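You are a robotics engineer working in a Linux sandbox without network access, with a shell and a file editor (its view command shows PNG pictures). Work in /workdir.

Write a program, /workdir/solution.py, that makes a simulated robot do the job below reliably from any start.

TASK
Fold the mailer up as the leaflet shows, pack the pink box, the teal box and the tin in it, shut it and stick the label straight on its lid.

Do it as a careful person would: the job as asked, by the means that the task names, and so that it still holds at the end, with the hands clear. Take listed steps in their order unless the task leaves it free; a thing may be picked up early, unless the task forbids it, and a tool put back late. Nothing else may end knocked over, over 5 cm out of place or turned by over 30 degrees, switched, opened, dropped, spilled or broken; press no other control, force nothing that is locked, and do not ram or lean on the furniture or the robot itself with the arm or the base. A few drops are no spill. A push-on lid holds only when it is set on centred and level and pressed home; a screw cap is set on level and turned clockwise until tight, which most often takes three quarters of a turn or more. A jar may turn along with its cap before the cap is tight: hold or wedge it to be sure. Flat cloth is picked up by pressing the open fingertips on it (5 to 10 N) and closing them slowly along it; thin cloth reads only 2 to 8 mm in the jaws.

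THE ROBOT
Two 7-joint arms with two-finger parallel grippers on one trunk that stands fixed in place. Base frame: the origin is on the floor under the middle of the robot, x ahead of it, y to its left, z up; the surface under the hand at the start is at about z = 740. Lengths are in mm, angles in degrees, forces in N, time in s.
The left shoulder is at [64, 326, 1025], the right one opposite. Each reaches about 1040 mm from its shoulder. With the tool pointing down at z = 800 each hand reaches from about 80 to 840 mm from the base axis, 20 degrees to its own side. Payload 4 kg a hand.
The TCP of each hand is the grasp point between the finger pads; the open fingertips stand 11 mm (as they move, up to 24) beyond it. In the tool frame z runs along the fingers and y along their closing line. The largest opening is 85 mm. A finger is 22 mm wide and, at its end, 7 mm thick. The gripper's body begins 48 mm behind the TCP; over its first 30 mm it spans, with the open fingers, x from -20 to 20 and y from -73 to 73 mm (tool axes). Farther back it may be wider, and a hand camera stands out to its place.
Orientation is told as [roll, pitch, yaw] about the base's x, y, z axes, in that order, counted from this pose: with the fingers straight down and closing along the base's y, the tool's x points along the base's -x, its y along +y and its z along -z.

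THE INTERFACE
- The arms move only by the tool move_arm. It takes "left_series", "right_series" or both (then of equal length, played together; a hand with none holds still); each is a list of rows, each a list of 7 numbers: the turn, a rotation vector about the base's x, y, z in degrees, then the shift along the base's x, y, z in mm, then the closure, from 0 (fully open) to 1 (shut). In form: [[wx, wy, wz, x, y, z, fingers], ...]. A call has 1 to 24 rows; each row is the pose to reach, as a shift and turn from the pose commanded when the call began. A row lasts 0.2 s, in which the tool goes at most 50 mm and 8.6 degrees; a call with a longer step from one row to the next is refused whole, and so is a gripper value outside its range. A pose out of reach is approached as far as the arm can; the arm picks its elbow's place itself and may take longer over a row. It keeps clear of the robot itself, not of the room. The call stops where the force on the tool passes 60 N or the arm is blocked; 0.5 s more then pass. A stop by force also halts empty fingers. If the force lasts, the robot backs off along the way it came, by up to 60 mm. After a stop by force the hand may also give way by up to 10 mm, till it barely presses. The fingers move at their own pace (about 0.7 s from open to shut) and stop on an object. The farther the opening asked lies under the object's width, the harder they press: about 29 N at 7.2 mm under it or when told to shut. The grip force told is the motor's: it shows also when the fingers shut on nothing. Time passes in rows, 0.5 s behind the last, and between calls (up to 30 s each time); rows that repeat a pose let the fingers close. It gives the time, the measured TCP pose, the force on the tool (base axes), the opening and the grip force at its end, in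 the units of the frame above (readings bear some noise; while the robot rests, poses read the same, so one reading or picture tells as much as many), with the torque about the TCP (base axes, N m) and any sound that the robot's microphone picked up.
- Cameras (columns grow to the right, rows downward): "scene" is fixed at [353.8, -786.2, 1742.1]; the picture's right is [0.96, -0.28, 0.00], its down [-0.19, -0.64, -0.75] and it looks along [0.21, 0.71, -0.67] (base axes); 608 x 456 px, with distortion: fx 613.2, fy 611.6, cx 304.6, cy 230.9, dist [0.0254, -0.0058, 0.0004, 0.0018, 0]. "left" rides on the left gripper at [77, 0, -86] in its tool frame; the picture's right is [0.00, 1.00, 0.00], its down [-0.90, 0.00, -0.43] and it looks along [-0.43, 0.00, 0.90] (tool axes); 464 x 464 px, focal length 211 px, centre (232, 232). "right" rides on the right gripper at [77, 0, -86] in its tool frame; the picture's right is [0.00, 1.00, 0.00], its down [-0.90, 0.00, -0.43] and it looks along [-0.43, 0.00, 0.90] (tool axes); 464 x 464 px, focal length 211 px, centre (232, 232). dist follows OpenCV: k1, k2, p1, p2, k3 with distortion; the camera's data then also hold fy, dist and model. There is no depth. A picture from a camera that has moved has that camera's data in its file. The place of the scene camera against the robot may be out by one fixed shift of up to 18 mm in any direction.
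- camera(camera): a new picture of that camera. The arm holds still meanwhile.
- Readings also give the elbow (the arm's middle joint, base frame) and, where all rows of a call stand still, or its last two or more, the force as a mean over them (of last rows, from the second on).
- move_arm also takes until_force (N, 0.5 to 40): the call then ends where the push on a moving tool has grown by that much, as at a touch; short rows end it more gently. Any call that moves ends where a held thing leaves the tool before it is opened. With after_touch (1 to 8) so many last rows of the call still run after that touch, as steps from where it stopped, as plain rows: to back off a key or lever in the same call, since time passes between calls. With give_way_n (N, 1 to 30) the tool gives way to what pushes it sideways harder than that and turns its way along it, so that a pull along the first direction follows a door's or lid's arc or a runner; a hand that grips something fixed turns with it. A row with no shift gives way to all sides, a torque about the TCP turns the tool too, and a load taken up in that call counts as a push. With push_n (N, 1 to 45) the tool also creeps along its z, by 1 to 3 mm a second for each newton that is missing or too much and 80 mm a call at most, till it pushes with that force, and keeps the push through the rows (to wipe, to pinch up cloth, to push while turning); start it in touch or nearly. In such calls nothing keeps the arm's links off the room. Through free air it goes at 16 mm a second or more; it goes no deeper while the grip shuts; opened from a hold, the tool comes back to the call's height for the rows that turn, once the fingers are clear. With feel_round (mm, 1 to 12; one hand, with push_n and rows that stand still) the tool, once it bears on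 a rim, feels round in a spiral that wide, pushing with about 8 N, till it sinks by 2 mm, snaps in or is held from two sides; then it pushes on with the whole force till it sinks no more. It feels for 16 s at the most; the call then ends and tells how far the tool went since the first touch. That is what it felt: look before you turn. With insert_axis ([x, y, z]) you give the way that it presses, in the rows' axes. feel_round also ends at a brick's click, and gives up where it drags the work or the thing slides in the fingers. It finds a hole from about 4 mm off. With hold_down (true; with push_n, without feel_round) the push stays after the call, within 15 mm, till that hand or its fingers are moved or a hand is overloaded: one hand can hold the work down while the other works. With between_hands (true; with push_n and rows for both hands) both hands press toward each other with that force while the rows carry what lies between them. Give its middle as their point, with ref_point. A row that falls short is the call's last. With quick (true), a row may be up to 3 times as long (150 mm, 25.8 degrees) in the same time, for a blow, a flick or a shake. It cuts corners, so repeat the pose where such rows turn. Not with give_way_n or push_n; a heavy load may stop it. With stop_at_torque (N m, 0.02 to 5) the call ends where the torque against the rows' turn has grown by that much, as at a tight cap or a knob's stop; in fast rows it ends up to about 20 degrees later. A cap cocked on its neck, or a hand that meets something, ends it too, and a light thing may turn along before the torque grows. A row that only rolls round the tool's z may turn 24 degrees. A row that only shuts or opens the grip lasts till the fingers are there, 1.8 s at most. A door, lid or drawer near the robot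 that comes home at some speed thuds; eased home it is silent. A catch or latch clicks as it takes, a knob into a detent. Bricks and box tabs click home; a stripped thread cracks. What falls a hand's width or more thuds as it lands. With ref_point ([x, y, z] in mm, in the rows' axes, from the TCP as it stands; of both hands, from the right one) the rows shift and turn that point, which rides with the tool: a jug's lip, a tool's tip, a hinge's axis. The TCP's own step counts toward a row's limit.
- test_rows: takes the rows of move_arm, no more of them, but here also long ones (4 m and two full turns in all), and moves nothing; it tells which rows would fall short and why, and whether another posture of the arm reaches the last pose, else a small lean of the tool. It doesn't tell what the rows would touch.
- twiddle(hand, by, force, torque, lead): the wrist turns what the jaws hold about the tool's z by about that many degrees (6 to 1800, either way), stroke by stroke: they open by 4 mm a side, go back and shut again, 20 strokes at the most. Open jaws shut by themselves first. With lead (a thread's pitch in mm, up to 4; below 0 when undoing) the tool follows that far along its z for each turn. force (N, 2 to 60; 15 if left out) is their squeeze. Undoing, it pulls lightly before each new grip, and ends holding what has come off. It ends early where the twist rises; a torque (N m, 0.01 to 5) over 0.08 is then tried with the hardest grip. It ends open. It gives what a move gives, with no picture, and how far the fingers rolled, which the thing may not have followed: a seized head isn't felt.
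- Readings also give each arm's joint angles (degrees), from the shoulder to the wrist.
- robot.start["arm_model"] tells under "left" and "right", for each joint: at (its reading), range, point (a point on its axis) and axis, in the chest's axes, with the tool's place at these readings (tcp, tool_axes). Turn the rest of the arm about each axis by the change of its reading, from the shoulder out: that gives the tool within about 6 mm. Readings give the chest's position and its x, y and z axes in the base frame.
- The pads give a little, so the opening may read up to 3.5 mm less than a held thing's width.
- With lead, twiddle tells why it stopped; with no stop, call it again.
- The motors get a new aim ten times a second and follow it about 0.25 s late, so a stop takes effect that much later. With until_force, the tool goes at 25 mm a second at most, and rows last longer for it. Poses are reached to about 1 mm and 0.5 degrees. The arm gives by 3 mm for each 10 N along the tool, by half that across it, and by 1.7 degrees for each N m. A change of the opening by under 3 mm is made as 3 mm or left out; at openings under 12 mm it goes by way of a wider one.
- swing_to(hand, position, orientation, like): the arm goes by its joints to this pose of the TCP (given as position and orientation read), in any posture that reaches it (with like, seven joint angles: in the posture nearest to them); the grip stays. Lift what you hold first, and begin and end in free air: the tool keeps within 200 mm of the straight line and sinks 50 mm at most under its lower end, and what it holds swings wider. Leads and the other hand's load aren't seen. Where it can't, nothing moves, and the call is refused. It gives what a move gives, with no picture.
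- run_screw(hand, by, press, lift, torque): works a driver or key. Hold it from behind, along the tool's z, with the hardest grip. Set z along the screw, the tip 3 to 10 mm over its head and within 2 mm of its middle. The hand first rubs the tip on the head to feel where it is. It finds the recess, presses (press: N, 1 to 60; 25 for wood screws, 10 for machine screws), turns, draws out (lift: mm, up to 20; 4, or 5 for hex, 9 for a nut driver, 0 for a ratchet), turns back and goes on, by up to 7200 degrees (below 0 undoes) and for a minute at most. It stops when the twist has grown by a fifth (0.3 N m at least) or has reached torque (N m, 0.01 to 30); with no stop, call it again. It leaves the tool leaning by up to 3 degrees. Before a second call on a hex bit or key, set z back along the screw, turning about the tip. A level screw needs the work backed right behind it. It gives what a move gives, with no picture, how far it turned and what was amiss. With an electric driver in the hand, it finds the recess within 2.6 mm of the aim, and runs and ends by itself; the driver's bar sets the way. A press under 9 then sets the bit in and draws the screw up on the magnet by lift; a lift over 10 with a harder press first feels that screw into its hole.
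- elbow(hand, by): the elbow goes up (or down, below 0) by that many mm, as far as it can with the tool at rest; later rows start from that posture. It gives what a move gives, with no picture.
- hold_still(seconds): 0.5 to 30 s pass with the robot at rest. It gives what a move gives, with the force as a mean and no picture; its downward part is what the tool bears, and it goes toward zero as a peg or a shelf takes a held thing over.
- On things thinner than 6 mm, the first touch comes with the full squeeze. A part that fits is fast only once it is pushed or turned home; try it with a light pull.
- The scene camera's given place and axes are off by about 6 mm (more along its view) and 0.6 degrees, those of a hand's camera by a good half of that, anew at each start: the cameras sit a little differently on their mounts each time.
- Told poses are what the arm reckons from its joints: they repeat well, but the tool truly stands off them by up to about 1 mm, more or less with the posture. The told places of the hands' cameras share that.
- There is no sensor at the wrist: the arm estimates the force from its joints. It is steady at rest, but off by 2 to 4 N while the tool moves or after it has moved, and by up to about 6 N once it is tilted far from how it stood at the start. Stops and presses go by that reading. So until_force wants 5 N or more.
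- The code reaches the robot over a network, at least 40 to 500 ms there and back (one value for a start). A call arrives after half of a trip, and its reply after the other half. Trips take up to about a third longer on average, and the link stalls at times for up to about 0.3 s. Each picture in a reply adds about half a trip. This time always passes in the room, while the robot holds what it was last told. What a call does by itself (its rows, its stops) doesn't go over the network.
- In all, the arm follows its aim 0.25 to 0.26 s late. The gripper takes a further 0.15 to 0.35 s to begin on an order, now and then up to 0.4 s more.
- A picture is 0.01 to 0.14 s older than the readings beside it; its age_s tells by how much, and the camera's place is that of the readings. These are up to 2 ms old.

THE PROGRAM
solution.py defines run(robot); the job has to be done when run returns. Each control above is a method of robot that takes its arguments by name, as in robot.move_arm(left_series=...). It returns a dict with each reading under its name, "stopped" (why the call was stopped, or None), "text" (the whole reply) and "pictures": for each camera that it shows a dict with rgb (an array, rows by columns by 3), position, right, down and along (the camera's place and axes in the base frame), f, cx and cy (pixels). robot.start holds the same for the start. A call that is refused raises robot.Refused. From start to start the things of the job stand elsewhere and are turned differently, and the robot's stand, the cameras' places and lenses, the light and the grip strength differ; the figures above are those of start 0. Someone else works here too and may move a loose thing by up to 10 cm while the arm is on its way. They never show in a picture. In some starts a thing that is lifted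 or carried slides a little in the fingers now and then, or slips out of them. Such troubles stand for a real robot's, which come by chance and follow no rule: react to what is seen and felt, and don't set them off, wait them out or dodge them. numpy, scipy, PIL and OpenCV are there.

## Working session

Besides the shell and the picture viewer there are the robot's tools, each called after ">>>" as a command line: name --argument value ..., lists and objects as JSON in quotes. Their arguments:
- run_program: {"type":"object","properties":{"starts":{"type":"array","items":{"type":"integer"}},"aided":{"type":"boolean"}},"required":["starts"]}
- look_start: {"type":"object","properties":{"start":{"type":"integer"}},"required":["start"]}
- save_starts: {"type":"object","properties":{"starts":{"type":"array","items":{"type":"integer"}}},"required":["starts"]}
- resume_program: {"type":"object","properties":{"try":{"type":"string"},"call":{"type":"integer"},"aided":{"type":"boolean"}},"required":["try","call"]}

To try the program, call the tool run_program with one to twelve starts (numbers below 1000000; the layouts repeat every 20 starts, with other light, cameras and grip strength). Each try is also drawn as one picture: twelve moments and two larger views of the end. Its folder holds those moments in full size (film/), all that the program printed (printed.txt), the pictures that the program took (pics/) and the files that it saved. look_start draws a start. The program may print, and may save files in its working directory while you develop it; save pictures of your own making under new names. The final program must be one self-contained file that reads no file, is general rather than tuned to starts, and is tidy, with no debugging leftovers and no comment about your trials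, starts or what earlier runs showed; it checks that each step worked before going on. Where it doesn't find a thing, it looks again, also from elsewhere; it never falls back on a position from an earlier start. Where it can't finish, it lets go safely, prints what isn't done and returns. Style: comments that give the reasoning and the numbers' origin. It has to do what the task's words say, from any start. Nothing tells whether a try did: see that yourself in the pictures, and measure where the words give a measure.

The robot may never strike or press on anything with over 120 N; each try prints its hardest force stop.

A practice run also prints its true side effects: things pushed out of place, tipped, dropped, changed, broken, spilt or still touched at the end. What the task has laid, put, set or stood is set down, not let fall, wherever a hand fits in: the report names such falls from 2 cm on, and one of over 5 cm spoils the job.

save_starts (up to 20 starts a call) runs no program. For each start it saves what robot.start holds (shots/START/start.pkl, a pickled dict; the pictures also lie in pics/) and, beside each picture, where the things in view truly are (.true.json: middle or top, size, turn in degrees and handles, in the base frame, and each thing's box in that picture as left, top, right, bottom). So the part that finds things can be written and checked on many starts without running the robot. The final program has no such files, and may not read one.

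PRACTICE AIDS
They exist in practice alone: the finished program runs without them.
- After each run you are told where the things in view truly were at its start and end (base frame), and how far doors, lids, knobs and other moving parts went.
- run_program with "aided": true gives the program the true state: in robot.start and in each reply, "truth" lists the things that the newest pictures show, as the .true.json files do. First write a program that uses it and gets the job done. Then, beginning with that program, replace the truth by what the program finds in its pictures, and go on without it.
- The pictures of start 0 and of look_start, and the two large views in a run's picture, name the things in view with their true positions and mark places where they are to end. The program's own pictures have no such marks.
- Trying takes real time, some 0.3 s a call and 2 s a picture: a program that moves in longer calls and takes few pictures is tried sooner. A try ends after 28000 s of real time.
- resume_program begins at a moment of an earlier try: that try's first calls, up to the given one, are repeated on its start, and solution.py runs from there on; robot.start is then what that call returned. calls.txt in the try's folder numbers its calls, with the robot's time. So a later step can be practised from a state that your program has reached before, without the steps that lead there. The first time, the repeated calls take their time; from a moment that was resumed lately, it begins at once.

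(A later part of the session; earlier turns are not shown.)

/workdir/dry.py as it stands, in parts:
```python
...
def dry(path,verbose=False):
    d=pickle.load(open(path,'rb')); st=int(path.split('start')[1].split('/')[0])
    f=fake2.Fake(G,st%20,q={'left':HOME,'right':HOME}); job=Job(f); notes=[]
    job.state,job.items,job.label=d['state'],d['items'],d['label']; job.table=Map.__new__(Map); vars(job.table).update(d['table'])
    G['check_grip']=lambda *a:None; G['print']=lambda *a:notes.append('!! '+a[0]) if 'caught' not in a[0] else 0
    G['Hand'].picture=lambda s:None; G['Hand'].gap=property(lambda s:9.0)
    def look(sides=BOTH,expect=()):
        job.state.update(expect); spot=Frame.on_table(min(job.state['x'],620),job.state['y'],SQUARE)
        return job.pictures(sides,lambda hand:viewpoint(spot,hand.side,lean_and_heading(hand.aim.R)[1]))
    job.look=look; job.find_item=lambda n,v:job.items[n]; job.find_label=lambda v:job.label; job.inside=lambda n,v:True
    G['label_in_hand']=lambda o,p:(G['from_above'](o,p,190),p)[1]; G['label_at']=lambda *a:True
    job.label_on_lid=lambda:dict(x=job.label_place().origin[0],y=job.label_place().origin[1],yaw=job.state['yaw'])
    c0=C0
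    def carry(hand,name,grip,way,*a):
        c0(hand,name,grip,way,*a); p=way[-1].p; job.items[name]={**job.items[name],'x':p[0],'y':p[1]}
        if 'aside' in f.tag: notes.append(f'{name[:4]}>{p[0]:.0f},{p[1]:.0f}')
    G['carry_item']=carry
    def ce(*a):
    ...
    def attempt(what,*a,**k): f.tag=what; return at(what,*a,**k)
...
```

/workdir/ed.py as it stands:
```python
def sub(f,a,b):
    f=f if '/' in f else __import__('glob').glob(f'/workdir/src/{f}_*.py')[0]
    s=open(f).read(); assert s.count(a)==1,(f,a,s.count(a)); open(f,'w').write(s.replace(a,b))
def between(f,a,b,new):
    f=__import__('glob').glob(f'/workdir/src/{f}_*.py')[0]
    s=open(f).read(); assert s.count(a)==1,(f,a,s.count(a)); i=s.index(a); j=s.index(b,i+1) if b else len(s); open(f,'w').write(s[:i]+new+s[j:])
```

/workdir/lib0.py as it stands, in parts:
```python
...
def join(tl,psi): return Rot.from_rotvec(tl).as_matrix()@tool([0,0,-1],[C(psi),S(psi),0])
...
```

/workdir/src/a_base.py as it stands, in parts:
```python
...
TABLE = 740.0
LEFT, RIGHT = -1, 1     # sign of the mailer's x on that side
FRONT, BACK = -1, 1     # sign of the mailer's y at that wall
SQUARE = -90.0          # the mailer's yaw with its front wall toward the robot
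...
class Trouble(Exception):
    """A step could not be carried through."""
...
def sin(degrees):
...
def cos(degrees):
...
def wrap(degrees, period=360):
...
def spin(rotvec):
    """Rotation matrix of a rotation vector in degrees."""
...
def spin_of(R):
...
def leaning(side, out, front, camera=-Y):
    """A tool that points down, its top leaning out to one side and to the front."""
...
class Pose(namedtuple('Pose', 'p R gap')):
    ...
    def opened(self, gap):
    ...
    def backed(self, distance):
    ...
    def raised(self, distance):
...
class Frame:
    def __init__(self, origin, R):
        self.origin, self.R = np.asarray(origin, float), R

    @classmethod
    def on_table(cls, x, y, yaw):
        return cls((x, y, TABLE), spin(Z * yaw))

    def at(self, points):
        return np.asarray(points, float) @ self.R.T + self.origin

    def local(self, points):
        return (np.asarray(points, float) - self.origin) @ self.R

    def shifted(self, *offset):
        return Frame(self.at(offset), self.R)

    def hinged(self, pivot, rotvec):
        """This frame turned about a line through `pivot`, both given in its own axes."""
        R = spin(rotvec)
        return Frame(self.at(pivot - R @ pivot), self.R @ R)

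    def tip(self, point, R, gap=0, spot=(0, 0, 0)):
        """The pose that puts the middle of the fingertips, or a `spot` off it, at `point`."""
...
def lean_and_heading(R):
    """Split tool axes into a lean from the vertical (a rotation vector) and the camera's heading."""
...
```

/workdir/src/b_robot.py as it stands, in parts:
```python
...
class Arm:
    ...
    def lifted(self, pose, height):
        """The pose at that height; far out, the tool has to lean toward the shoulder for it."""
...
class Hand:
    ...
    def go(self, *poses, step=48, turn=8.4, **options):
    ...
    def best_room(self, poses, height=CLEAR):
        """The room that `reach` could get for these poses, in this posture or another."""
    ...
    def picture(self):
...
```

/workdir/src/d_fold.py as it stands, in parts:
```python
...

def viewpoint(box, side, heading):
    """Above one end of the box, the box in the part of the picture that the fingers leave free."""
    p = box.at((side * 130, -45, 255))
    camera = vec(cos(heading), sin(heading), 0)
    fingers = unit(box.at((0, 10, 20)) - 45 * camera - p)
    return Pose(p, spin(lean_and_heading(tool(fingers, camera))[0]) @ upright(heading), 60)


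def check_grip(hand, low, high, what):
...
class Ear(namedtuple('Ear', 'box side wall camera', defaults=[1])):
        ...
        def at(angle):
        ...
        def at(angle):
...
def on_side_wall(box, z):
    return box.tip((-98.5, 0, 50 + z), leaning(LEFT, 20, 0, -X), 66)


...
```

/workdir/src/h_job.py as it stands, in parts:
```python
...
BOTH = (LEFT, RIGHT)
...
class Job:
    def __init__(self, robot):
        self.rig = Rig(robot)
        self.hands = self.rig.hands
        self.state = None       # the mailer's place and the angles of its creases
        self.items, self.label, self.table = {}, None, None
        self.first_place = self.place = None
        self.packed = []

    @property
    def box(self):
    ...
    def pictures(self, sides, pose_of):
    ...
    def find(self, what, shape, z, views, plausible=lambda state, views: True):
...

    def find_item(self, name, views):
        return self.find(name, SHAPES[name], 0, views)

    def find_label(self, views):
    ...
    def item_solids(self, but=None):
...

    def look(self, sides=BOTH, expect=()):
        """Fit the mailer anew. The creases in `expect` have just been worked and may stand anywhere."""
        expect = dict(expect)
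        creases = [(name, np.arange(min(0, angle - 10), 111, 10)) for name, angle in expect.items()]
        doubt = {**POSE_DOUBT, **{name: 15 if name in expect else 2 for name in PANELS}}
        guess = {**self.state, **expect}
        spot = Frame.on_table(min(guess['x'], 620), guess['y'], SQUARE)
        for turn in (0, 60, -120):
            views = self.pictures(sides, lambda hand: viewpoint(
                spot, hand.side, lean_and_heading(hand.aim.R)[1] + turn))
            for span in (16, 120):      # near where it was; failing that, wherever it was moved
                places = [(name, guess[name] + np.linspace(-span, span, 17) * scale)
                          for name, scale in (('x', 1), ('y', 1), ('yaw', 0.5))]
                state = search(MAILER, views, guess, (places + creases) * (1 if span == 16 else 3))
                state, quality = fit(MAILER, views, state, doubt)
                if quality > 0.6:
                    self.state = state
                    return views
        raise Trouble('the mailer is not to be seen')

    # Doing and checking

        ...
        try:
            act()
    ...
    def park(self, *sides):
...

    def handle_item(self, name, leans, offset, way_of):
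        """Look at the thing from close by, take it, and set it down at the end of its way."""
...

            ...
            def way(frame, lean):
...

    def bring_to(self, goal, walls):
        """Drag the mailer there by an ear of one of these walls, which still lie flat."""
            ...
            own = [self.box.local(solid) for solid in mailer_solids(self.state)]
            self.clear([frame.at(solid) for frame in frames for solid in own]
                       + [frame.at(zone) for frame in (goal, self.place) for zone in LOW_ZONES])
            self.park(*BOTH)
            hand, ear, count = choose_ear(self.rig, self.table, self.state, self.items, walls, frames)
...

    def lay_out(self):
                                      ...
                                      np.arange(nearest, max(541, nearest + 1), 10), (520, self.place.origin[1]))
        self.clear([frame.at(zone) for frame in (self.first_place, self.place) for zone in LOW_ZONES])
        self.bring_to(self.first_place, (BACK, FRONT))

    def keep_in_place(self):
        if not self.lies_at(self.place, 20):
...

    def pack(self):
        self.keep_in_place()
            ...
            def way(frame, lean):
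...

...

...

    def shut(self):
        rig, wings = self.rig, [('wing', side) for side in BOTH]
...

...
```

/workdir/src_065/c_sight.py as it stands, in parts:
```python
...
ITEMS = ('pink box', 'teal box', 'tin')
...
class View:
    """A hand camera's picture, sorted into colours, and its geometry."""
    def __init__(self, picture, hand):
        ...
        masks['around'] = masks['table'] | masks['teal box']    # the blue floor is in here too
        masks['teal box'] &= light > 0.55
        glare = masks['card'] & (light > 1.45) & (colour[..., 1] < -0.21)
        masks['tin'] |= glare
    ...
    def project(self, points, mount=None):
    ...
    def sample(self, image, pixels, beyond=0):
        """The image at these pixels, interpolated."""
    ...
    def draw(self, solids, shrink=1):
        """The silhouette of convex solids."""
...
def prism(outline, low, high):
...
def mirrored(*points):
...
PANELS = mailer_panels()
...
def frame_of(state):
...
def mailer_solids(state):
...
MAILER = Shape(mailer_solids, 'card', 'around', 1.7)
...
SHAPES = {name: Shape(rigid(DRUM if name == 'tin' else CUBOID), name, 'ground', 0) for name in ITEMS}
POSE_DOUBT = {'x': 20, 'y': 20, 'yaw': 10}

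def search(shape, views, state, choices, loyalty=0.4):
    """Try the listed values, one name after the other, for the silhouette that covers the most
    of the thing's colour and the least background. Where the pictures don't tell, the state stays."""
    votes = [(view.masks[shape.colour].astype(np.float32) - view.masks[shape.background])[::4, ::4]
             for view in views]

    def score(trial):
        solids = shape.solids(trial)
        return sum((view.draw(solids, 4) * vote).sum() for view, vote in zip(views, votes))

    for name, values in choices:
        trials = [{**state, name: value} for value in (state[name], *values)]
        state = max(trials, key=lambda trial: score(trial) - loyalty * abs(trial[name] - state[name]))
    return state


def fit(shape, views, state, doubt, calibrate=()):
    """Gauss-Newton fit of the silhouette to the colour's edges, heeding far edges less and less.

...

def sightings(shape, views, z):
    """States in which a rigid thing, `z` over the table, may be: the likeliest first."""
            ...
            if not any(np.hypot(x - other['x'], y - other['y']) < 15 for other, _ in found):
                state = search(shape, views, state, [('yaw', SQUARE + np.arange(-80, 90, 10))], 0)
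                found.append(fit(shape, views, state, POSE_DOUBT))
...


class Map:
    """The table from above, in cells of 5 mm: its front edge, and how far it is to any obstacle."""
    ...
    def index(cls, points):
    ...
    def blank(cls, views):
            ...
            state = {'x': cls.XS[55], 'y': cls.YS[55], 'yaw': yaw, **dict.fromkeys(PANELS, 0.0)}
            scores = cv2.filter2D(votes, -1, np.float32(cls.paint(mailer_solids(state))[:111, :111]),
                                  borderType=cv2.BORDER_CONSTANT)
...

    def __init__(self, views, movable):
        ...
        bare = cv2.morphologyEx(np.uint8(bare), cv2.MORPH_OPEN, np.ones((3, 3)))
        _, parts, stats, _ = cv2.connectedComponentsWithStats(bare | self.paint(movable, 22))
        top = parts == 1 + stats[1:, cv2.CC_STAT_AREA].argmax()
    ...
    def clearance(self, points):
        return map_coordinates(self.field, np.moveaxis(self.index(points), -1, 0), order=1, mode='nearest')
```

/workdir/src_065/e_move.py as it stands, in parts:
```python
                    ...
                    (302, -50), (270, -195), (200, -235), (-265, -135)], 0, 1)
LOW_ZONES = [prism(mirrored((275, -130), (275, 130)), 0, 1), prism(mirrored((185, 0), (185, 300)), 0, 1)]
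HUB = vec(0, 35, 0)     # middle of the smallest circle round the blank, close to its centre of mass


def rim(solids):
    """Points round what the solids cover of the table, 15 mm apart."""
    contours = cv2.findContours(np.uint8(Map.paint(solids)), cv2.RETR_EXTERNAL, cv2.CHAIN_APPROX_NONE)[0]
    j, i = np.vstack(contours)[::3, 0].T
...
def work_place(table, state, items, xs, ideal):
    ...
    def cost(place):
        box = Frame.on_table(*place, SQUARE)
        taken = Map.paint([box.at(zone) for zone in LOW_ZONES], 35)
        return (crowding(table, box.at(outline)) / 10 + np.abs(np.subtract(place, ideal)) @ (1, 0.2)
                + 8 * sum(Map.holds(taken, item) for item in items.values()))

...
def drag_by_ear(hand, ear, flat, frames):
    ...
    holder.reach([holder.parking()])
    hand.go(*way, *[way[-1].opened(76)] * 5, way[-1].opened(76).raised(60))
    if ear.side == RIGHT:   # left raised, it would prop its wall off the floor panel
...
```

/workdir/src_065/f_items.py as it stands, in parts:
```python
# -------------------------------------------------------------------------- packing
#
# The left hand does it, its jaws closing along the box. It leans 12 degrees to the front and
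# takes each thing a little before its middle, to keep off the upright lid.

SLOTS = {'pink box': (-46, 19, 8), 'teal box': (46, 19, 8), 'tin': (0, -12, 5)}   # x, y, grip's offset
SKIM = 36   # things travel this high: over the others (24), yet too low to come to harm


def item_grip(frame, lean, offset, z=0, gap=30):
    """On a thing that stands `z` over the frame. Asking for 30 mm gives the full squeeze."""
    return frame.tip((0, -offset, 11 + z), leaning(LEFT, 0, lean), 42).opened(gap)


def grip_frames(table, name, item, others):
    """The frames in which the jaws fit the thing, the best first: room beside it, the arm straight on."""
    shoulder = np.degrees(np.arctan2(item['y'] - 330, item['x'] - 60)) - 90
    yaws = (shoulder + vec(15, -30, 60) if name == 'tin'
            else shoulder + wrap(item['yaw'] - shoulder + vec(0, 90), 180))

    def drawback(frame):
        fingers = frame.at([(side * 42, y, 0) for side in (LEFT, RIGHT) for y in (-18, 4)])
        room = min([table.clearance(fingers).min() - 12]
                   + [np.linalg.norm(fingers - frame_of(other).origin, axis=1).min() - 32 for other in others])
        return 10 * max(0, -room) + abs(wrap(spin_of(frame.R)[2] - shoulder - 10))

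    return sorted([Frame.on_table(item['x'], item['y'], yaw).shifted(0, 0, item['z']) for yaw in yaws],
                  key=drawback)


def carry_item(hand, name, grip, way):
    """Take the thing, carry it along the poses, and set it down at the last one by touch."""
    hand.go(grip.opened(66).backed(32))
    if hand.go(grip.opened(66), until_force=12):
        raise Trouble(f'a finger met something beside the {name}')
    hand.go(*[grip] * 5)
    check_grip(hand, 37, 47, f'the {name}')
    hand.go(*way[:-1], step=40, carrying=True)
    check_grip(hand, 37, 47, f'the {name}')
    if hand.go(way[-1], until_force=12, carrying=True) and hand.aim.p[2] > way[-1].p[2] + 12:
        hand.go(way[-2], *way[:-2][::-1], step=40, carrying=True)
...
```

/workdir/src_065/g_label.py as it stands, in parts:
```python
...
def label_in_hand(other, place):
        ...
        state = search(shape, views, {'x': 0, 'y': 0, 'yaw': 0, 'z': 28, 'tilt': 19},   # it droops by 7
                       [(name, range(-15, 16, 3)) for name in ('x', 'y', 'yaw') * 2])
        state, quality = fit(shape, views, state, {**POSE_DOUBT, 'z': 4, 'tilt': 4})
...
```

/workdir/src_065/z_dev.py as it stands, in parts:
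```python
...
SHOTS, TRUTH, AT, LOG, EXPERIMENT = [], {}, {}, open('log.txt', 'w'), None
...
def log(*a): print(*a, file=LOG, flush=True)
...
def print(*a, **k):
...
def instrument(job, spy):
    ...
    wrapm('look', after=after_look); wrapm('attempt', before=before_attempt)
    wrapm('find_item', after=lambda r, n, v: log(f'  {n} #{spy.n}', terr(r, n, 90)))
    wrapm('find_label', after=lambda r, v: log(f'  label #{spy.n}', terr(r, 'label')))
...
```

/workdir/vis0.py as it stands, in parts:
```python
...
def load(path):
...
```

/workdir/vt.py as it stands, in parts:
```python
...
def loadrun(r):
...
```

View /workdir/v/m1.png

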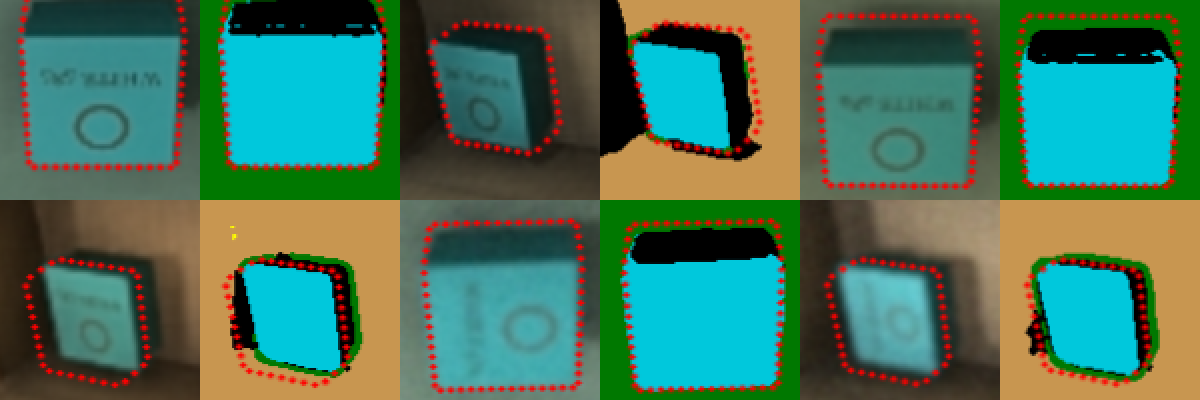

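```bash
cd /workdir && python3 - <<'E'
from ed import *
sub('d',"(-98.5, 0, 50 + z)","(-97.5, 0, 50 + z)")
sub('c','''        masks['teal box'] &= light > 0.55
''','''        top = np.uint8(~(masks['teal box'] & (light > 0.55)))   # its sides are as dark as the floor
        masks['teal box'] &= cv2.distanceTransform(cv2.dilate(top, np.ones((5, 5))), cv2.DIST_L2, 3) < 40
''')
between('c','''    @classmethod
    def paint''','''    @classmethod
    def holds''','''    @classmethod
    def distance(cls, solids):
        """For every cell, how far it is from what the solids cover."""
        canvas = np.zeros((len(cls.XS), len(cls.YS)), np.uint8)
        for solid in solids:
            cv2.fillConvexPoly(canvas, cv2.convexHull(np.int32(cls.index(solid)[:, ::-1] * 16)), 1, shift=4)
        return np.minimum(999, cv2.distanceTransform(1 - canvas, cv2.DIST_L2, 5)) * 5

''')
between('c','''    @classmethod
    def holds''','''    @classmethod
    def blank''','''    @classmethod
    def read(cls, field, points):
        return map_coordinates(field, np.moveaxis(cls.index(points), -1, 0), order=1, mode='nearest')

    @classmethod
    def away(cls, solids, items):
        """How far the items' middles are from what the solids cover."""
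        return cls.read(cls.distance(solids), [(item['x'], item['y']) for item in items])

''')
sub('c',"np.float32(cls.paint(mailer_solids(state))[:111, :111])","np.float32(cls.distance(mailer_solids(state))[:111, :111] == 0)")
sub('c',"bare | self.paint(movable, 22)","bare | (self.distance(movable) <= 22)")
sub('c',"        return map_coordinates(self.field, np.moveaxis(self.index(points), -1, 0), order=1, mode='nearest')","        return self.read(self.field, points)")
sub('e',"contours = cv2.findContours(np.uint8(Map.paint(solids)), cv2.RETR_EXTERNAL, cv2.CHAIN_APPROX_NONE)[0]","""covered = np.uint8(Map.distance(solids) == 0)
    contours = cv2.findContours(covered, cv2.RETR_EXTERNAL, cv2.CHAIN_APPROX_NONE)[0]""")
sub('e','''        taken = Map.paint([box.at(zone) for zone in LOW_ZONES], 35)
''','')
sub('e',"8 * sum(Map.holds(taken, item) for item in items.values()))","8 * (Map.away(low_zones(box), items.values()) <= 35).sum())")
sub('e','''LOW_ZONES = [prism(mirrored((275, -130), (275, 130)), 0, 1), prism(mirrored((185, 0), (185, 300)), 0, 1)]
''','''LOW_ZONES = (prism(mirrored((275, -130), (275, 130)), 0, 1), prism(mirrored((185, 0), (185, 300)), 0, 1))
''')
sub('e','''def rim(solids):''','''def low_zones(*frames):
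    return [frame.at(zone) for frame in frames for zone in LOW_ZONES]


def rim(solids):''')
open('src/f_items.py','w').write('''# -------------------------------------------------------------------------- packing
#
# The left hand does it, its jaws closing along the box. It leans 12 degrees to the front and
# takes each thing a little before its middle, to keep off the upright lid. The far end of the
# box is filled first, so that a thing that slips does not land on another.

BOX_SLOTS = {RIGHT: (46, 19), LEFT: (-46, 19)}
TIN_SLOT = (0, -12)
GRIP_OFFSET = {'pink box': 8, 'teal box': 8, 'tin': 5}
SKIM = 36   # things travel this high: over the others (24), yet too low to come to harm


def item_grip(frame, lean, offset, z=0):
    """On a thing that stands `z` over the frame."""
    return frame.tip((0, -offset, 11 + z), leaning(LEFT, 0, lean), 42).opened(0)


def from_shoulder(x, y):
    """Distance and bearing from the left shoulder."""
    return np.hypot(x - 60, y - 330), np.degrees(np.arctan2(y - 330, x - 60))


def grip_frames(table, name, item, solids):
    """The frames in which the jaws fit the thing, the best first: room beside it, the arm straight on."""
    straight = from_shoulder(item['x'], item['y'])[1] - 80
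    yaws = straight + np.arange(0, 360, 30) if name == 'tin' else item['yaw'] + np.arange(0, 360, 90)
    low, tall = (Map.distance([solid for solid in solids if solid[:, 2].max() > TABLE + z]) for z in (10, 70))

    def drawback(frame):
        fingers = frame.at([(x, y, 0) for x in (-40, -28, 28, 40) for y in (-18, 4)])
        body = frame.at([(-73, -25, 0), (73, -25, 0), (0, -40, 0), (0, -110, 0)])
        room = min(table.clearance(fingers).min() - 12, Map.read(low, fingers).min() - 5)
        return (40 * max(0, -room) + 10 * max(0, 20 - Map.read(tall, body).min())
                + abs(wrap(spin_of(frame.R)[2] - straight)))

    return sorted([Frame.on_table(item['x'], item['y'], yaw) for yaw in yaws], key=drawback)


def way_into(box, slot):
    """(frame, height) from beside the box over its left wall, keeping to the front, down into the slot."""
    beside, (x, y) = box.shifted(-215, -24, 0), slot
    entry = box.shifted(x - 20, -24, 3) if y < 0 else box.shifted(x, y, 3)
    return [(beside, SKIM), (beside, 61), (entry, 58), (box.shifted(x, y, 3), 58), (box.shifted(x, y, 3), -1)]


def carry_item(hand, name, grip, way, wide):
    """Take the thing, the jaws `wide` open, carry it along and set it down at the last pose by touch."""
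    hand.go(grip.opened(wide).backed(45))
    if hand.go(grip.opened(wide), until_force=12):
        raise Trouble(f'a finger met something beside the {name}')
    hand.go(*[grip] * 5)
    check_grip(hand, 18, 47, f'the {name}')     # 42 or 44 mm across, or half that if it has tipped over
    hand.go(*way[:-1], step=40, carrying=True)
    check_grip(hand, 18, 47, f'the {name}')
    if hand.go(way[-1], until_force=12, carrying=True) and hand.aim.p[2] > way[-1].p[2] + 12:
        hand.go(way[-2], *way[:-2][::-1], step=40, carrying=True)
        hand.go(grip, until_force=12, carrying=True)
        raise Trouble(f'the {name} met something on its way down, and was put back')
    loose = hand.aim.opened(52)
    hand.go(*[loose] * 5, loose.raised(90), step=20)


def free_spot(table, solids, others, item):
    """The nearest place off these solids with room all round, in easy reach; failing that, a tighter one."""
    reach = from_shoulder(*Map.CELLS.T[:2])[0]
    for room, near, far in ((58, 370, 730), (42, 330, 800)):
        good = (table.field > room) & (Map.distance(solids) > 55) & (Map.distance(others) > room + 10)
        spots = Map.CELLS[good.ravel() & (Map.CELLS[:, 0] > table.edge + room - 8) & (Map.CELLS[:, 1] > 150)
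                          & (reach > near) & (reach < far)]
        if len(spots):
            return spots[np.linalg.norm(spots - frame_of(item).origin, axis=1).argmin()]
    raise Trouble('there is no free place on the table')


def seen_inside(box, name, views):
    """Where in the box the thing's top shows (good to 10 mm), if half of it or more does."""
    spots = np.array([(x, y, 25) for x in range(-84, 85, 3) for y in range(-48, 49, 3)])
    shows = max((view.sample(np.uint8(view.masks[name]), view.project(box.at(spots))) for view in views),
                key=sum)
    return np.average(spots[:, :2], 0, shows) if shows.sum() * 3 ** 2 > 750 else None
''')
between('h','    def handle_item','    def bring_to','''    def handle_item(self, name, leans, offset, stops_from, wide=66):
        """Look at the thing from close by, take it, and carry it through the (frame, height) stops."""
        hand = self.hands[LEFT]
        solids = mailer_solids(self.state) + self.item_solids(but=name)

        def poses(frame, lean):
            return [item_grip(at, lean, offset, z) for at, z in [(frame, 0), (frame, SKIM), *stops_from(frame)]]

        for _ in range(4):
            item = self.items[name]
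            for lean, frame in product(leans, grip_frames(self.table, name, item, solids)[:3]):
                over = item_grip(frame, lean, offset).opened(wide).backed(120)
                if hand.best_room([over, *poses(frame, lean)]) > 6:
                    break
            else:
                raise Trouble(f'the {name} is out of reach')
            hand.reach([over, *poses(frame, lean)])
            now = self.items[name] = self.find_item(name, [hand.picture()])
            turned = 0 if name == 'tin' else wrap(now['yaw'] - item['yaw'], 90)
            moved = np.hypot(now['x'] - item['x'], now['y'] - item['y'])
            if moved < 12 and abs(turned) < 12:
                if np.linalg.norm(hand.aim.p - over.p) > 5:     # it had to look from elsewhere
                    hand.reach([over, *poses(frame, lean)])
                grip, *way = poses(Frame(frame_of(now).origin, spin(Z * turned) @ frame.R), lean)
                return carry_item(hand, name, grip, way, wide)
        raise Trouble(f'the {name} does not stay put')

    def move_aside(self, name, solids):
        spot = free_spot(self.table, solids + mailer_solids(self.state), self.item_solids(but=name),
                         self.items[name])

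        def stops(frame):
            return [(Frame(spot, frame.R), SKIM), (Frame(spot, frame.R), -1)]

        self.park(RIGHT)
        self.attempt(f'move the {name} aside', lambda: self.handle_item(name, (12, 25, 38), 0, stops), [LEFT])
        self.items[name] = self.find_item(name, [self.hands[LEFT].picture()])

    def clear(self, solids):
        """Move the things that lie on the ground of these solids."""
        for _ in range(3 * len(ITEMS)):
            away = dict(zip(self.items, Map.away(solids, self.items.values())))
            if min(away.values()) > 45:
                return
            self.move_aside(min(away, key=away.get), solids)
        raise Trouble('could not clear a place for the mailer')

''')
sub('h','''            self.clear([frame.at(solid) for frame in frames for solid in own]
                       + [frame.at(zone) for frame in (goal, self.place) for zone in LOW_ZONES])
''','''            self.clear([frame.at(solid) for frame in frames for solid in own] + low_zones(goal, self.place))
''')
sub('h','''        self.clear([frame.at(zone) for frame in (self.first_place, self.place) for zone in LOW_ZONES])
        self.bring_to(self.first_place, (BACK, FRONT))
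''','''        self.bring_to(self.first_place, (BACK, FRONT))
        self.clear(low_zones(self.first_place, self.place))
''')
between('h','    def pack(self):','    def shut(self):','''    def pack_item(self, name, slot):
        """Returns where in the box it came to lie."""
        inside = None
        for _ in range(5):
            self.keep_in_place()
            self.park(RIGHT)
            if inside is None and from_shoulder(self.items[name]['x'], self.items[name]['y'])[0] > 760:
                self.move_aside(name, low_zones(self.box))
            stops = way_into(self.box, slot)
            stops, wide = (stops, 66) if inside is None else (stops[-2:], 56)
            self.attempt(f'pack the {name}', lambda: self.handle_item(
                name, [12], GRIP_OFFSET[name], lambda frame: stops, wide), [LEFT])
            views = self.look([LEFT])
            inside = seen_inside(self.box, name, views)
            # One that has slipped in close to a side wall leaves no room for a finger, and may stay.
            if inside is not None and (np.linalg.norm(inside - slot) < 16 or abs(inside[0]) > 48):
                del self.items[name]
                return inside
            self.items[name] = self.find_item(name, views)
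        raise Trouble(f'could not pack the {name}')

    def pack(self):
        pink_at = self.pack_item('pink box', BOX_SLOTS[RIGHT])
        self.pack_item('teal box', BOX_SLOTS[LEFT if pink_at[0] > 0 else RIGHT])
        self.pack_item('tin', TIN_SLOT)

''')
sub('h','''        self.packed = []
''','')
E
grep -n "Map.paint\|Map.holds\|\.paint(" src/*.py; sed -i 's/job.inside=lambda n,v:True/G["seen_inside"]=lambda b,n,v:b.local(frame_of(job.items[n]).origin)[:2]/' dry.py; sed -i "s/G\['Hand'\].gap=property(lambda s:9.0)/G['Hand'].gap=property(lambda s:9.0)/" dry.py
nproc; time (seq 0 19 | xargs -P 8 -n 1 sh -c 'OMP_NUM_THREADS=1 python3 dry.py $0 2>&1 | grep -v "^\[" | tail -3' | sort -n | cut -c1-260)
```

```text
2
0 (518, 90) (545, 100) t=710 n=248 sw=9 cpu=28 pink>510,436; teal>771,347; ear l(-1, 1, 1) 6/6; ear l(-1, -1, 1) 2/2; label r(1, 15, 1) | low {}
1 (470, 50) (565, 40) t=687 n=241 sw=4 cpu=48 pink>526,388; teal>420,394; ear r(-1, 1, 1) 34/34; ear l(-1, -1, 1) 7/7; label r(-1, 30, -1) | low {'drag the mailer:r': -2}
2 (520, 0) (565, 30) t=671 n=238 sw=4 cpu=27 pink>451,363; tin>545,364; ear l(-1, 1, 1) 17/17; ear l(-1, -1, 1) 3/3; label r(1, 0, 1) | low {}
3 (538, 70) (568, 70) t=692 n=248 sw=5 cpu=31 pink>637,402; teal>755,316; tin>765,405; ear l(-1, 1, 1) 6/6; ear l(-1, -1, 1) 2/2; label r(-1, 30, 1) | low {}
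4 (470, -10) (545, 0) t=713 n=253 sw=7 cpu=31 teal>731,248; pink>740,345; tin>625,335; ear r(-1, 1, 1) 18/18; ear l(-1, -1, 1) 5/5; label r(-1, 15, 1) | low {}
5 (520, 20) (565, 20) t=718 n=250 sw=10 cpu=31 tin>475,355; pink>571,352; ear l(-1, -1, 1) 11/11; ear l(-1, -1, 1) 3/3; label r(-1, 30, 1) | low {}
6 (518, -10) (565, -10) t=698 n=246 sw=5 cpu=29 tin>530,325; teal>775,236; ear l(1, 1, 1) 33/33; ear l(-1, -1, 1) 4/4; label r(-1, 15, 1) | low {'drag the mailer:l': -99}
7 (523, 20) (565, 20) t=710 n=252 sw=4 cpu=27 pink>752,268; teal>637,358; tin>530,354; ear l(1, 1, 1) 31/31; ear l(-1, -1, 1) 3/3; label r(-1, 15, 1) | low {}
8 (520, 30) (565, 30) t=750 n=259 sw=14 cpu=38 pink>426,367; teal>751,278; ear r(-1, -1, 1) 26/26; ear l(-1, -1, 1) 3/3; label r(1, 0, 1) | low {}
9 (518, 30) (565, 30) t=714 n=254 sw=8 cpu=28 pink>527,362; teal>751,277; tin>620,365; ear l(-1, 1, 1) 8/8; ear l(-1, -1, 1) 4/4; label r(-1, 15, 1) | low {}
10 (538, 30) (568, 30) t=736 n=254 sw=11 cpu=27 pink>771,354; ear r(-1, -1, 1) 31/31; ear l(-1, -1, 1) 2/2; teal>776,298; label r(-1, 15, 1) | low {}
11 (520, 50) (565, 50) t=691 n=239 sw=6 cpu=36 teal>540,386; ear l(1, -1, 1) 26/26; ear l(-1, -1, 1) 3/3; label r(1, 0, 1) | low {}
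12 (520, 50) (565, 50) t=743 n=258 sw=14 cpu=34 pink>671,388; teal>761,297; ear l(-1, 1, 1) 7/7; ear l(-1, -1, 1) 3/3; label r(-1, 15, 1) | low {}
13 (518, 30) (565, 30) t=681 n=244 sw=3 cpu=29 pink>650,366; tin>545,365; teal>750,285; ear l(-1, -1, 1) 8/8; ear l(-1, -1, 1) 4/4; label r(-1, 30, -1) | low {}
14 (533, 10) (563, 10) t=658 n=234 sw=2 cpu=30 pink>752,258; tin>776,355; ear l(-1, 1, 1) 5/5; ear l(-1, -1, 1) 2/2; label r(1, 0, 1) | low {}
15 (523, -10) (565, -10) t=701 n=250 sw=6 cpu=27 pink>756,233; teal>776,326; tin>665,326; ear l(-1, -1, 1) 11/11; ear l(-1, -1, 1) 3/3; label r(-1, 15, 1) | low {}
16 (518, 0) (565, 0) t=656 n=234 sw=2 cpu=19 pink>655,335; teal>765,244; ear l(-1, -1, 1) 12/12; ear l(-1, -1, 1) 4/4; label r(-1, 15, 1) | low {}
17 (518, 30) (565, 30) t=696 n=248 sw=5 cpu=27 pink>780,339; teal>517,362; tin>680,365; ear l(-1, 1, 1) 7/7; ear l(-1, -1, 1) 4/4; label r(-1, 30, -1) | low {}
18 (533, 30) (563, 30) t=661 n=232 sw=5 cpu=20 tin>675,364; ear l(-1, 1, 1) 7/7; ear l(-1, -1, 1) 2/2; label r(-1, 30, 1) | low {}
19 (538, 30) (568, 30) t=691 n=244 sw=7 cpu=19 pink>755,300; tin>775,390; ear l(-1, -1, 1) 7/7; ear l(-1, -1, 1) 2/2; label r(1, 0, 1) | low {}
real	1m29.178s
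user	2m53.470s
sys	0m1.279s
```

```bash
cd /workdir && python3 - <<'E' 2>&1 | cut -c1-220
import dry,numpy as np
for s in (6,1):
    f,job=dry.dry(f'fix/start{s}/at.pkl')
    idx=[i for i,l in enumerate(f.log) if l[6]<3]
    for i in idx[:1]+idx[-1:]:
        for l in f.log[i-2:i+2]: print(i,l[0],l[1],l[2].round(),l[3][:,2].round(2),round(l[4]),l[5].round(),round(l[6]))
    print(len(idx))
E
python3 - <<'E'
from vt import *
for s in (8,9,14,10,3,17):
    S,hs=loadrun(f'065_start{s}'); out=[]
    for x in [x for x in S if 'teal' in x['tag'] and x['cam']=='left']:
        v=View(x['pic'],hs['left']); t=x['truth']['teal box']
        A=pickle.load(open(f'runs/065_start{s}/at.pkl','rb')); hs['left'].mount=pickle.loads(A[19])['mounts'][0]
        f=sightings(SHAPES['teal box'],[v],0)
        if not f: out.append('None'); continue
        st,q=fit(SHAPES['teal box'],[v],f[0],POSE_DOUBT)
        out.append(f"{'in' if t['centre'][2]>753 else ''} {st['x']-t['centre'][0]:.1f},{st['y']-t['centre'][1]:.1f},{wrap(st['yaw']-t['yaw'],90):.0f} q={q:.2f}")
    print(s,' | '.join(out))
E
```

```text
6 (518, -10) (565, -10) t=698 n=246 sw=5 cpu=7 tin>530,325; teal>775,236; ear l(1, 1, 1) 33/33; ear l(-1, -1, 1) 4/4; label r(-1, 15, 1) | low {'drag the mailer:l': -99}
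207 drag the mailer left [ 582. -108.  782.] [ 0.01  0.17 -0.98] 0 [ 42.  74.  -5.  26.  13.  87. -41.] 14
207 drag the mailer left [ 588. -107.  782.] [-0.    0.17 -0.98] 0 [ 42.  77.  -5.  20.  12.  90. -44.] 8
207 drag the mailer left [ 588. -115.  782.] [-0.    0.17 -0.98] 0 [ 43.  79.  -5.  15.  12.  93. -44.] 3
207 drag the mailer left [ 588. -115.  782.] [-0.    0.17 -0.98] 76 [ 43.  79.  -5.  15.  12.  93. -44.] 3
214 drag the mailer left [ 588. -115.  782.] [-0.    0.17 -0.98] 76 [ 43.  79.  -5.  15.  12.  93. -44.] 3
214 drag the mailer left [ 588. -115.  812.] [-0.    0.17 -0.98] 76 [ 43.  79.  -5.  10.  12.  98. -43.] -2
214 drag the mailer left [ 588. -115.  842.] [-0.    0.17 -0.98] 76 [ 43.  79.  -5.  10.  12.  98. -43.] -99
214 drag the mailer left [ 588. -109.  836.] [-0.    0.09 -1.  ] 0 [ 40.  69.  -7.  28.  10.  87. -43.] 16
8
1 (470, 50) (565, 40) t=687 n=241 sw=4 cpu=11 pink>526,388; teal>420,394; ear r(-1, 1, 1) 34/34; ear l(-1, -1, 1) 7/7; label r(-1, 30, -1) | low {'drag the mailer:r': -2}
239 drag the mailer right [540. 155. 782.] [-0.   -0.17 -0.98] 76 [ 47.  77.  -8.  20.  14.  91. -50.] 8
239 drag the mailer right [540. 155. 812.] [-0.   -0.17 -0.98] 76 [ 47.  76.  -8.  16.  14.  96. -49.] 4
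239 drag the mailer right [540. 155. 842.] [-0.   -0.17 -0.98] 76 [ 48.  76.  -8.  10.  14. 101. -48.] -2
239 drag the mailer right [540. 155. 886.] [ 0.06 -0.12 -0.99] 76 [ 47.  66.  -8.  25.  14.  92. -50.] 13
239 drag the mailer right [540. 155. 782.] [-0.   -0.17 -0.98] 76 [ 47.  77.  -8.  20.  14.  91. -50.] 8
239 drag the mailer right [540. 155. 812.] [-0.   -0.17 -0.98] 76 [ 47.  76.  -8.  16.  14.  96. -49.] 4
239 drag the mailer right [540. 155. 842.] [-0.   -0.17 -0.98] 76 [ 48.  76.  -8.  10.  14. 101. -48.] -2
239 drag the mailer right [540. 155. 886.] [ 0.06 -0.12 -0.99] 76 [ 47.  66.  -8.  25.  14.  92. -50.] 13
1
8  2.5,0.5,1 q=0.93 |  3.4,0.4,0 q=0.92 |  3.4,0.7,0 q=0.92 | None
9  0.9,0.9,-0 q=0.92 |  0.6,0.4,1 q=0.93 |  -0.7,0.1,-0 q=0.92 | in 2.3,-4.3,4 q=0.79
14  -0.2,0.8,-1 q=0.92 | in 5.8,-5.9,-1 q=0.84
10  1.3,0.3,0 q=0.92 |  1.3,0.3,0 q=0.88
3  0.7,0.5,-0 q=0.91 |  0.3,-0.3,0 q=0.91 |  -0.6,0.3,0 q=0.92 | in 6.6,-6.7,-1 q=0.77
17  -0.2,2.8,0 q=0.92 |  -0.6,2.8,-0 q=0.94 |  -0.6,2.9,-0 q=0.92 | in 5.5,-5.3,1 q=0.71
```

```bash
cd /workdir && python3 - <<'E'
from ed import *
sub('e',"way[-1].opened(76).raised(60))","hand.arm.lifted(way[-1].opened(76), 100))")
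sub('h','''    def find_item(self, name, views):
        return self.find(name, SHAPES[name], 0, views)
''','''    def find_item(self, name, views, z=0):
        return self.find(name, SHAPES[name], z, views)
''')
sub('h',"self.find_item(name, [hand.picture()])\n            turned","self.find_item(name, [hand.picture()], item['z'])\n            turned")
sub('h',"            if moved < 12 and abs(turned) < 12:","            if moved < 15 and abs(turned) < 12:")
sub('h','''            # One that has slipped in close to a side wall leaves no room for a finger, and may stay.
            if inside is not None and (np.linalg.norm(inside - slot) < 16 or abs(inside[0]) > 48):
                del self.items[name]
                return inside
            self.items[name] = self.find_item(name, views)
''','''            if inside is None:
                self.items[name] = self.find_item(name, views)
                continue
            x, y, _ = self.box.at((*inside, 0))
            self.items[name] = {'x': x, 'y': y, 'yaw': self.state['yaw'], 'z': 3}
            # One that has slipped in close to a side wall leaves no room for a finger, and may stay.
            if np.linalg.norm(inside - slot) < 16 or abs(inside[0]) > 48:
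                return inside
''')
sub('d',"def viewpoint","def viewpoint")
E
sed -i 's/lambda n,v:job.items\[n\]/lambda n,v,z=0:job.items[n]/' dry.py; sed -i 's/after=lambda r, n, v: log/after=lambda r, n, *v: log/' src/z_dev.py
cat > t_search.py <<'E'
from vt import *
import sys
rng=np.random.default_rng(1)
def trial(views,guess,level):
    for span,turn,n in level:
        places=[('x',guess['x']+np.linspace(-span,span,17)),('y',guess['y']+np.linspace(-span,span,17)),('yaw',guess['yaw']+np.linspace(-turn,turn,max(17,int(turn/4))))]
        st=search(MAILER,views,guess,places*n); st,q=fit(MAILER,views,st,{**POSE_DOUBT,**{k:2 for k in PANELS}})
        if q>0.6: return st,q
    return st,q
for s in map(int,sys.argv[1:]):
    S,hs=loadrun(f'065_start{s}'); A=pickle.load(open(f'runs/065_start{s}/at.pkl','rb'))
    for h,m in zip(hs.values(),pickle.loads(A[19])['mounts']): h.mount=m
    seen=set()
    for i,x in enumerate(S):
        if 'state' not in x or x['tag'] in seen or x['tag'] not in ('drag the mailer','crease the front wall','fold the ears in','pack the tin','crease the wings','shut the lid'): continue
        seen.add(x['tag']); xs=[y for y in S[i-1:i+1] if x['n']-y['n']<2]; views=[View(y['pic'],hs[y['cam']]) for y in xs]; st0=x['state']; out=[]
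        for k in range(4):
            a=rng.uniform(0,360); big=x['tag'].startswith('drag')
            g={**st0,'x':st0['x']+100*cos(a),'y':st0['y']+100*sin(a),'yaw':st0['yaw']+(rng.uniform(-180,180) if big else rng.uniform(-35,35))}
            st,q=trial(views,g,[(16,8,1),(120,60,3)]+[(160,180,3)]*big)
            ok=np.hypot(st['x']-st0['x'],st['y']-st0['y'])<3 and abs(wrap(st['yaw']-st0['yaw']))<3
            out.append(('ok' if ok else 'WRONG' if q>0.6 else 'lost')+f'{q:.2f}')
        print(s,x['tag'],len(views),*out,flush=True)
E
(python3 t_search.py 9 & python3 t_search.py 14; wait)
```

```text
9 drag the mailer 2 lost0.13 lost0.12 ok0.76 lost0.12
14 drag the mailer 2 lost0.12 lost0.13 ok0.77 lost0.13
9 crease the front wall 2 ok0.81 ok0.81 ok0.81 ok0.81
14 crease the front wall 2 ok0.83 ok0.84 ok0.83 ok0.84
9 fold the ears in 1 ok0.84 ok0.84 ok0.83 lost0.34
9 pack the tin 1 ok0.84 ok0.84 lost0.41 ok0.84
14 fold the ears in 1 ok0.65 ok0.65 lost0.18 ok0.65
9 crease the wings 2 ok0.88 ok0.88 ok0.88 ok0.88
14 pack the tin 1 ok0.78 ok0.80 lost0.17 ok0.80
9 shut the lid 1 ok0.95 ok0.95 ok0.95 ok0.95
14 crease the wings 2 ok0.92 ok0.91 ok0.91 ok0.91
14 shut the lid 1 ok0.94 ok0.94 ok0.94 ok0.94
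```

```bash
cd /workdir && python3 - <<'E'
from ed import *
between('c','def search(','def fit(','''def search(shape, views, state, choices, loyalty=0.4):
    """For one choice ({name: values}) after the other, take the values whose silhouette covers the
    most of the thing's colour and the least background. Where the pictures don't tell, the state stays."""
    votes = [(view.masks[shape.colour].astype(np.float32) - view.masks[shape.background])[::4, ::4]
             for view in views]

    def score(change):
        solids = shape.solids({**state, **change})
        return (sum((view.draw(solids, 4) * vote).sum() for view, vote in zip(views, votes))
                - loyalty * sum(abs(value - state[name]) for name, value in change.items()))

    for choice in choices:
        changes = [dict(zip(choice, values)) for values in product(*choice.values())]
        state = {**state, **max([{}, *changes], key=score)}
    return state


''')
sub('c',"[('yaw', SQUARE + np.arange(-80, 90, 10))]","[{'yaw': SQUARE + np.arange(-80, 90, 10)}]")
sub('g',"[(name, range(-15, 16, 3)) for name in ('x', 'y', 'yaw') * 2]","[{name: range(-15, 16, 3)} for name in ('x', 'y', 'yaw') * 2]")
sub('c','''def sightings(''','''def locate(views, guess, worked):
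    """The mailer's state and the fit's quality; the creases that were `worked` may stand anywhere."""
    creases = [{name: np.arange(min(0, guess[name] - 10), 111, 10)} for name in worked]
    doubt = {**POSE_DOUBT, **{name: 15 if name in worked else 2 for name in PANELS}}
    anywhere = {'x': guess['x'] + np.arange(-125, 126, 25), 'y': guess['y'] + np.arange(-125, 126, 25),
                'yaw': guess['yaw'] + np.arange(-180, 180, 15)}
    for coarse in ([], [anywhere]):     # near where it was; failing that, wherever it was moved
        state = search(MAILER, views, guess, coarse, 0.1)
        places = [{name: state[name] + np.linspace(-span, span, 17)}
                  for name, span in (('x', 16), ('y', 16), ('yaw', 8))]
        state, quality = fit(MAILER, views, search(MAILER, views, state, places + creases), doubt)
        if quality > 0.6:
            break
    return state, quality


def sightings(''')
between('h','    def look(','    # Doing and checking','''    def look(self, sides=BOTH, expect=()):
        """Fit the mailer anew. `expect` has the creases that have just been worked, as they usually rest."""
        guess = {**self.state, **dict(expect)}
        spot = Frame.on_table(min(guess['x'], 620), guess['y'], SQUARE)
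        for turn in (0, 60, -120):
            views = self.pictures(sides, lambda hand: viewpoint(
                spot, hand.side, lean_and_heading(hand.aim.R)[1] + turn))
            state, quality = locate(views, guess, list(expect))
            if quality > 0.6:
                self.state = state
                return views
        raise Trouble('the mailer is not to be seen')

''')
E
python3 - <<'E'
s=open('/workdir/t_search.py').read()
s=s.replace("st,q=trial(views,g,[(16,8,1),(120,60,3)]+[(160,180,3)]*big)","t0=time.time(); st,q=locate(views,g,[])").replace("+f'{q:.2f}')","+f'{q:.2f}/{time.time()-t0:.0f}s')")
open('/workdir/t_search.py','w').write(s)
E
(python3 t_search.py 9 & python3 t_search.py 14; wait)
```

```text
14 drag the mailer 2 ok0.77/6s ok0.77/5s ok0.77/5s ok0.77/5s
9 drag the mailer 2 ok0.76/5s ok0.76/5s ok0.76/6s ok0.76/7s
14 crease the front wall 2 ok0.84/7s ok0.83/7s ok0.83/6s ok0.84/6s
9 crease the front wall 2 ok0.81/7s ok0.81/7s ok0.81/6s ok0.81/6s
14 fold the ears in 1 ok0.64/4s ok0.65/4s ok0.65/4s ok0.65/4s
9 fold the ears in 1 ok0.84/4s ok0.84/4s ok0.84/4s ok0.84/6s
14 pack the tin 1 ok0.79/4s ok0.80/4s ok0.79/4s ok0.79/4s
9 pack the tin 1 ok0.84/6s ok0.84/4s ok0.84/4s ok0.84/4s
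14 crease the wings 2 ok0.92/7s ok0.91/7s ok0.91/7s ok0.91/8s
9 crease the wings 2 ok0.88/7s ok0.88/7s ok0.88/7s ok0.88/7s
14 shut the lid 1 WRONG0.97/4s WRONG0.96/4s ok0.94/3s ok0.94/3s
9 shut the lid 1 ok0.95/4s ok0.95/4s ok0.95/4s ok0.95/3s
```

```bash
cd /workdir && python3 - <<'E'
from ed import *
sub('c','''    anywhere = {'x': guess['x'] + np.arange(-125, 126, 25), 'y': guess['y'] + np.arange(-125, 126, 25),
                'yaw': guess['yaw'] + np.arange(-180, 180, 15)}
''','''    turn = 180 if guess['back'] < 45 else 60    # a drag that fails may leave the blank any way round
    anywhere = {'x': guess['x'] + np.arange(-125, 126, 25), 'y': guess['y'] + np.arange(-125, 126, 25),
                'yaw': guess['yaw'] + np.arange(-turn, turn + 1, 15)}
''')
E
cat > x_slip.py <<'E'
def slipping(drops):
    def EXPERIMENT(job):
        global carry_item
        c0=carry_item
        def carry(hand,name,grip,way,wide):
            if name not in drops: return c0(hand,name,grip,way,wide)
            x=drops.pop(name); hand.go(grip.opened(wide).backed(45),grip.opened(wide),*[grip]*5)
            a,b=way[2],way[3]; xa,xb=[job.box.local(p.p)[0] for p in (a,b)]
            at=a._replace(p=a.p+(b.p-a.p)*(x-xa)/(xb-xa))
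            hand.go(*way[:3],at,*[at.opened(60)]*4); raise Trouble('let go on purpose')
        carry_item=carry
        l0=job.look
        def look(*a,**k):
            r=l0(*a,**k); log('     ',*[f"{n[:4]} {job.box.local(t['centre']).round()} yaw {t['yaw']:.0f} tilt {t.get('tilt')}" for n in ITEMS for t in [TRUTH.get(n)] if t and t['n']>=job.rig.robot.n-1]); return r
        job.look=look
        try: job.pack()
        except Trouble as e: log('STOP',e)
    return EXPERIMENT
E
echo "EXPERIMENT=slipping({'pink box':-5,'teal box':-122,'tin':-40})" > x_s1.py; python3 mk.py dev 065_start19:194 pack x_slip.py x_s1.py
```

```text
(no output)
```

>>> resume_program --try "065_start19" --call 194 --aided true

```text
start 19: the program ran to its end; ended at 830 s after 133 calls; force stops 0; side effects: none; picture: runs/070_start19/film.png
truly, at the start (base frame, mm): mailer middle [622.0, -50.0, 741.0], turned -116.0 degrees; pink box middle [642.0, 189.0, 752.0], turned -85.0 degrees; mailer inside top [625.0, -52.0, 743.0], turned -116.0 degrees; teal box middle [687.0, 360.0, 752.0], turned -120.0 degrees; tin middle [738.0, 207.0, 750.0], turned 164.0 degrees; label middle [664.0, -349.0, 816.0], turned -69.0 degrees; mailer right inner wall middle [545.0, -205.0, 741.0], turned to 0.0 degrees (shut 90.0, open 0.0); mailer right wall top middle [557.0, -181.0, 741.0], turned to 0.0 degrees (shut 90.0, open 0.0); mailer right outer wall middle [569.0, -156.0, 741.0], turned to -0.0 degrees (shut 90.0, open 0.0); mailer right front ear middle [507.0, -118.0, 741.0], turned to -0.0 degrees (shut 90.0, open 0.0); mailer right back ear middle [637.0, -182.0, 741.0], turned to 0.0 degrees (shut 90.0, open 0.0); mailer front wall middle [556.0, -18.0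, 741.0], turned to 0.0 degrees (shut 90.0, open 0.0); mailer right lid wing middle [709.0, -205.0, 741.0], turned to 0.0 degrees (shut 90.0, open 0.0); label feeder middle [713.0, -329.0, 777.0], turned -69.0 degrees; mailer back wall middle [688.0, -83.0, 741.0], turned to -0.0 degrees (shut 90.0, open 0.0); mailer lid middle [753.0, -116.0, 741.0], turned to -0.0 degrees (shut 90.0, open 0.0)
truly, at the end (base frame, mm): mailer middle [576.0, 35.0, 741.0], turned -90.0 degrees; pink box middle [594.0, -11.0, 755.0], turned -90.0 degrees; mailer inside top [580.0, 35.0, 743.0], turned -90.0 degrees; teal box middle [592.0, 80.0, 755.0], turned 4.0 degrees; tin middle [554.0, 73.0, 766.0], turned 142.0 degrees; label middle [664.0, -349.0, 816.0], turned -69.0 degrees; mailer tuck flap middle [627.0, 35.0, 907.0], turned to 0.3 degrees (shut 90.0, open 0.0); mailer left lid wing middle [626.0, 135.0, 839.0], turned to 0.0 degrees (shut 90.0, open 0.0); mailer left wall top middle [576.0, 125.0, 790.0], turned to 93.9 degrees (shut 90.0, open 0.0); mailer lid middle [626.0, 35.0, 838.0], turned to 0.2 degrees (shut 90.0, open 0.0); mailer left outer wall middle [576.0, 129.0, 766.0], turned to 89.4 degrees (shut 90.0, open 0.0); mailer left inner wall middle [576.0, 122.0, 766.0], turned to 85.3 degrees (shut 90.0, open 0.0); mailer front wall middle [527.0, 35.0, 766.0], turned to 91.1 degrees (shut 90.0, open 0.0); mailer back wall middle [626.0, 35.0, 766.0], turned to 89.4 degrees (shut 90.0, open 0.0); mailer right lid wing middle [626.0, -64.0, 839.0], turned to 0.0 degrees (shut 90.0, open 0.0); mailer right wall top middle [576.0, -55.0, 790.0], turned to 93.8 degrees (shut 90.0, open 0.0)
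truly, parts that move: mailer right inner wall turns from 90 (shut) to 0 (open) degrees: 0 at the start, 0 to 108.6 on the way, 85.3 at the end; mailer right wall top turns from 90 (shut) to 0 (open) degrees: 0 at the start, 0 to 98.4 on the way, 93.8 at the end; mailer right outer wall turns from 90 (shut) to 0 (open) degrees: -0 at the start, -0 to 90.5 on the way, 89.4 at the end; mailer right front ear turns from 90 (shut) to 0 (open) degrees: -0 at the start, -76.3 to 150.9 on the way, 89.4 at the end; mailer right back ear turns from 90 (shut) to 0 (open) degrees: 0 at the start, -76.4 to 144.8 on the way, 89.4 at the end; mailer front wall turns from 90 (shut) to 0 (open) degrees: 0 at the start, -1.2 to 160.1 on the way, 91.1 at the end; mailer right lid wing turns from 90 (shut) to 0 (open) degrees: 0 at the start, 0 to 0 on the way, 0 at the end; mailer back wall turns from 90 (shut) to 0 (open) degrees: -0 at the start, -0 to 161.9 on the way, 89.4 at the end
While trying to pack the pink box: let go on purpose
While trying to pack the teal box: let go on purpose
While trying to pack the tin: let go on purpose
While trying to pack the tin: a finger met something beside the tin
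While trying to pack the tin: a finger met something beside the tin
While trying to pack the tin: a finger met something beside the tin
While trying to pack the tin: a finger met something beside the tin
```

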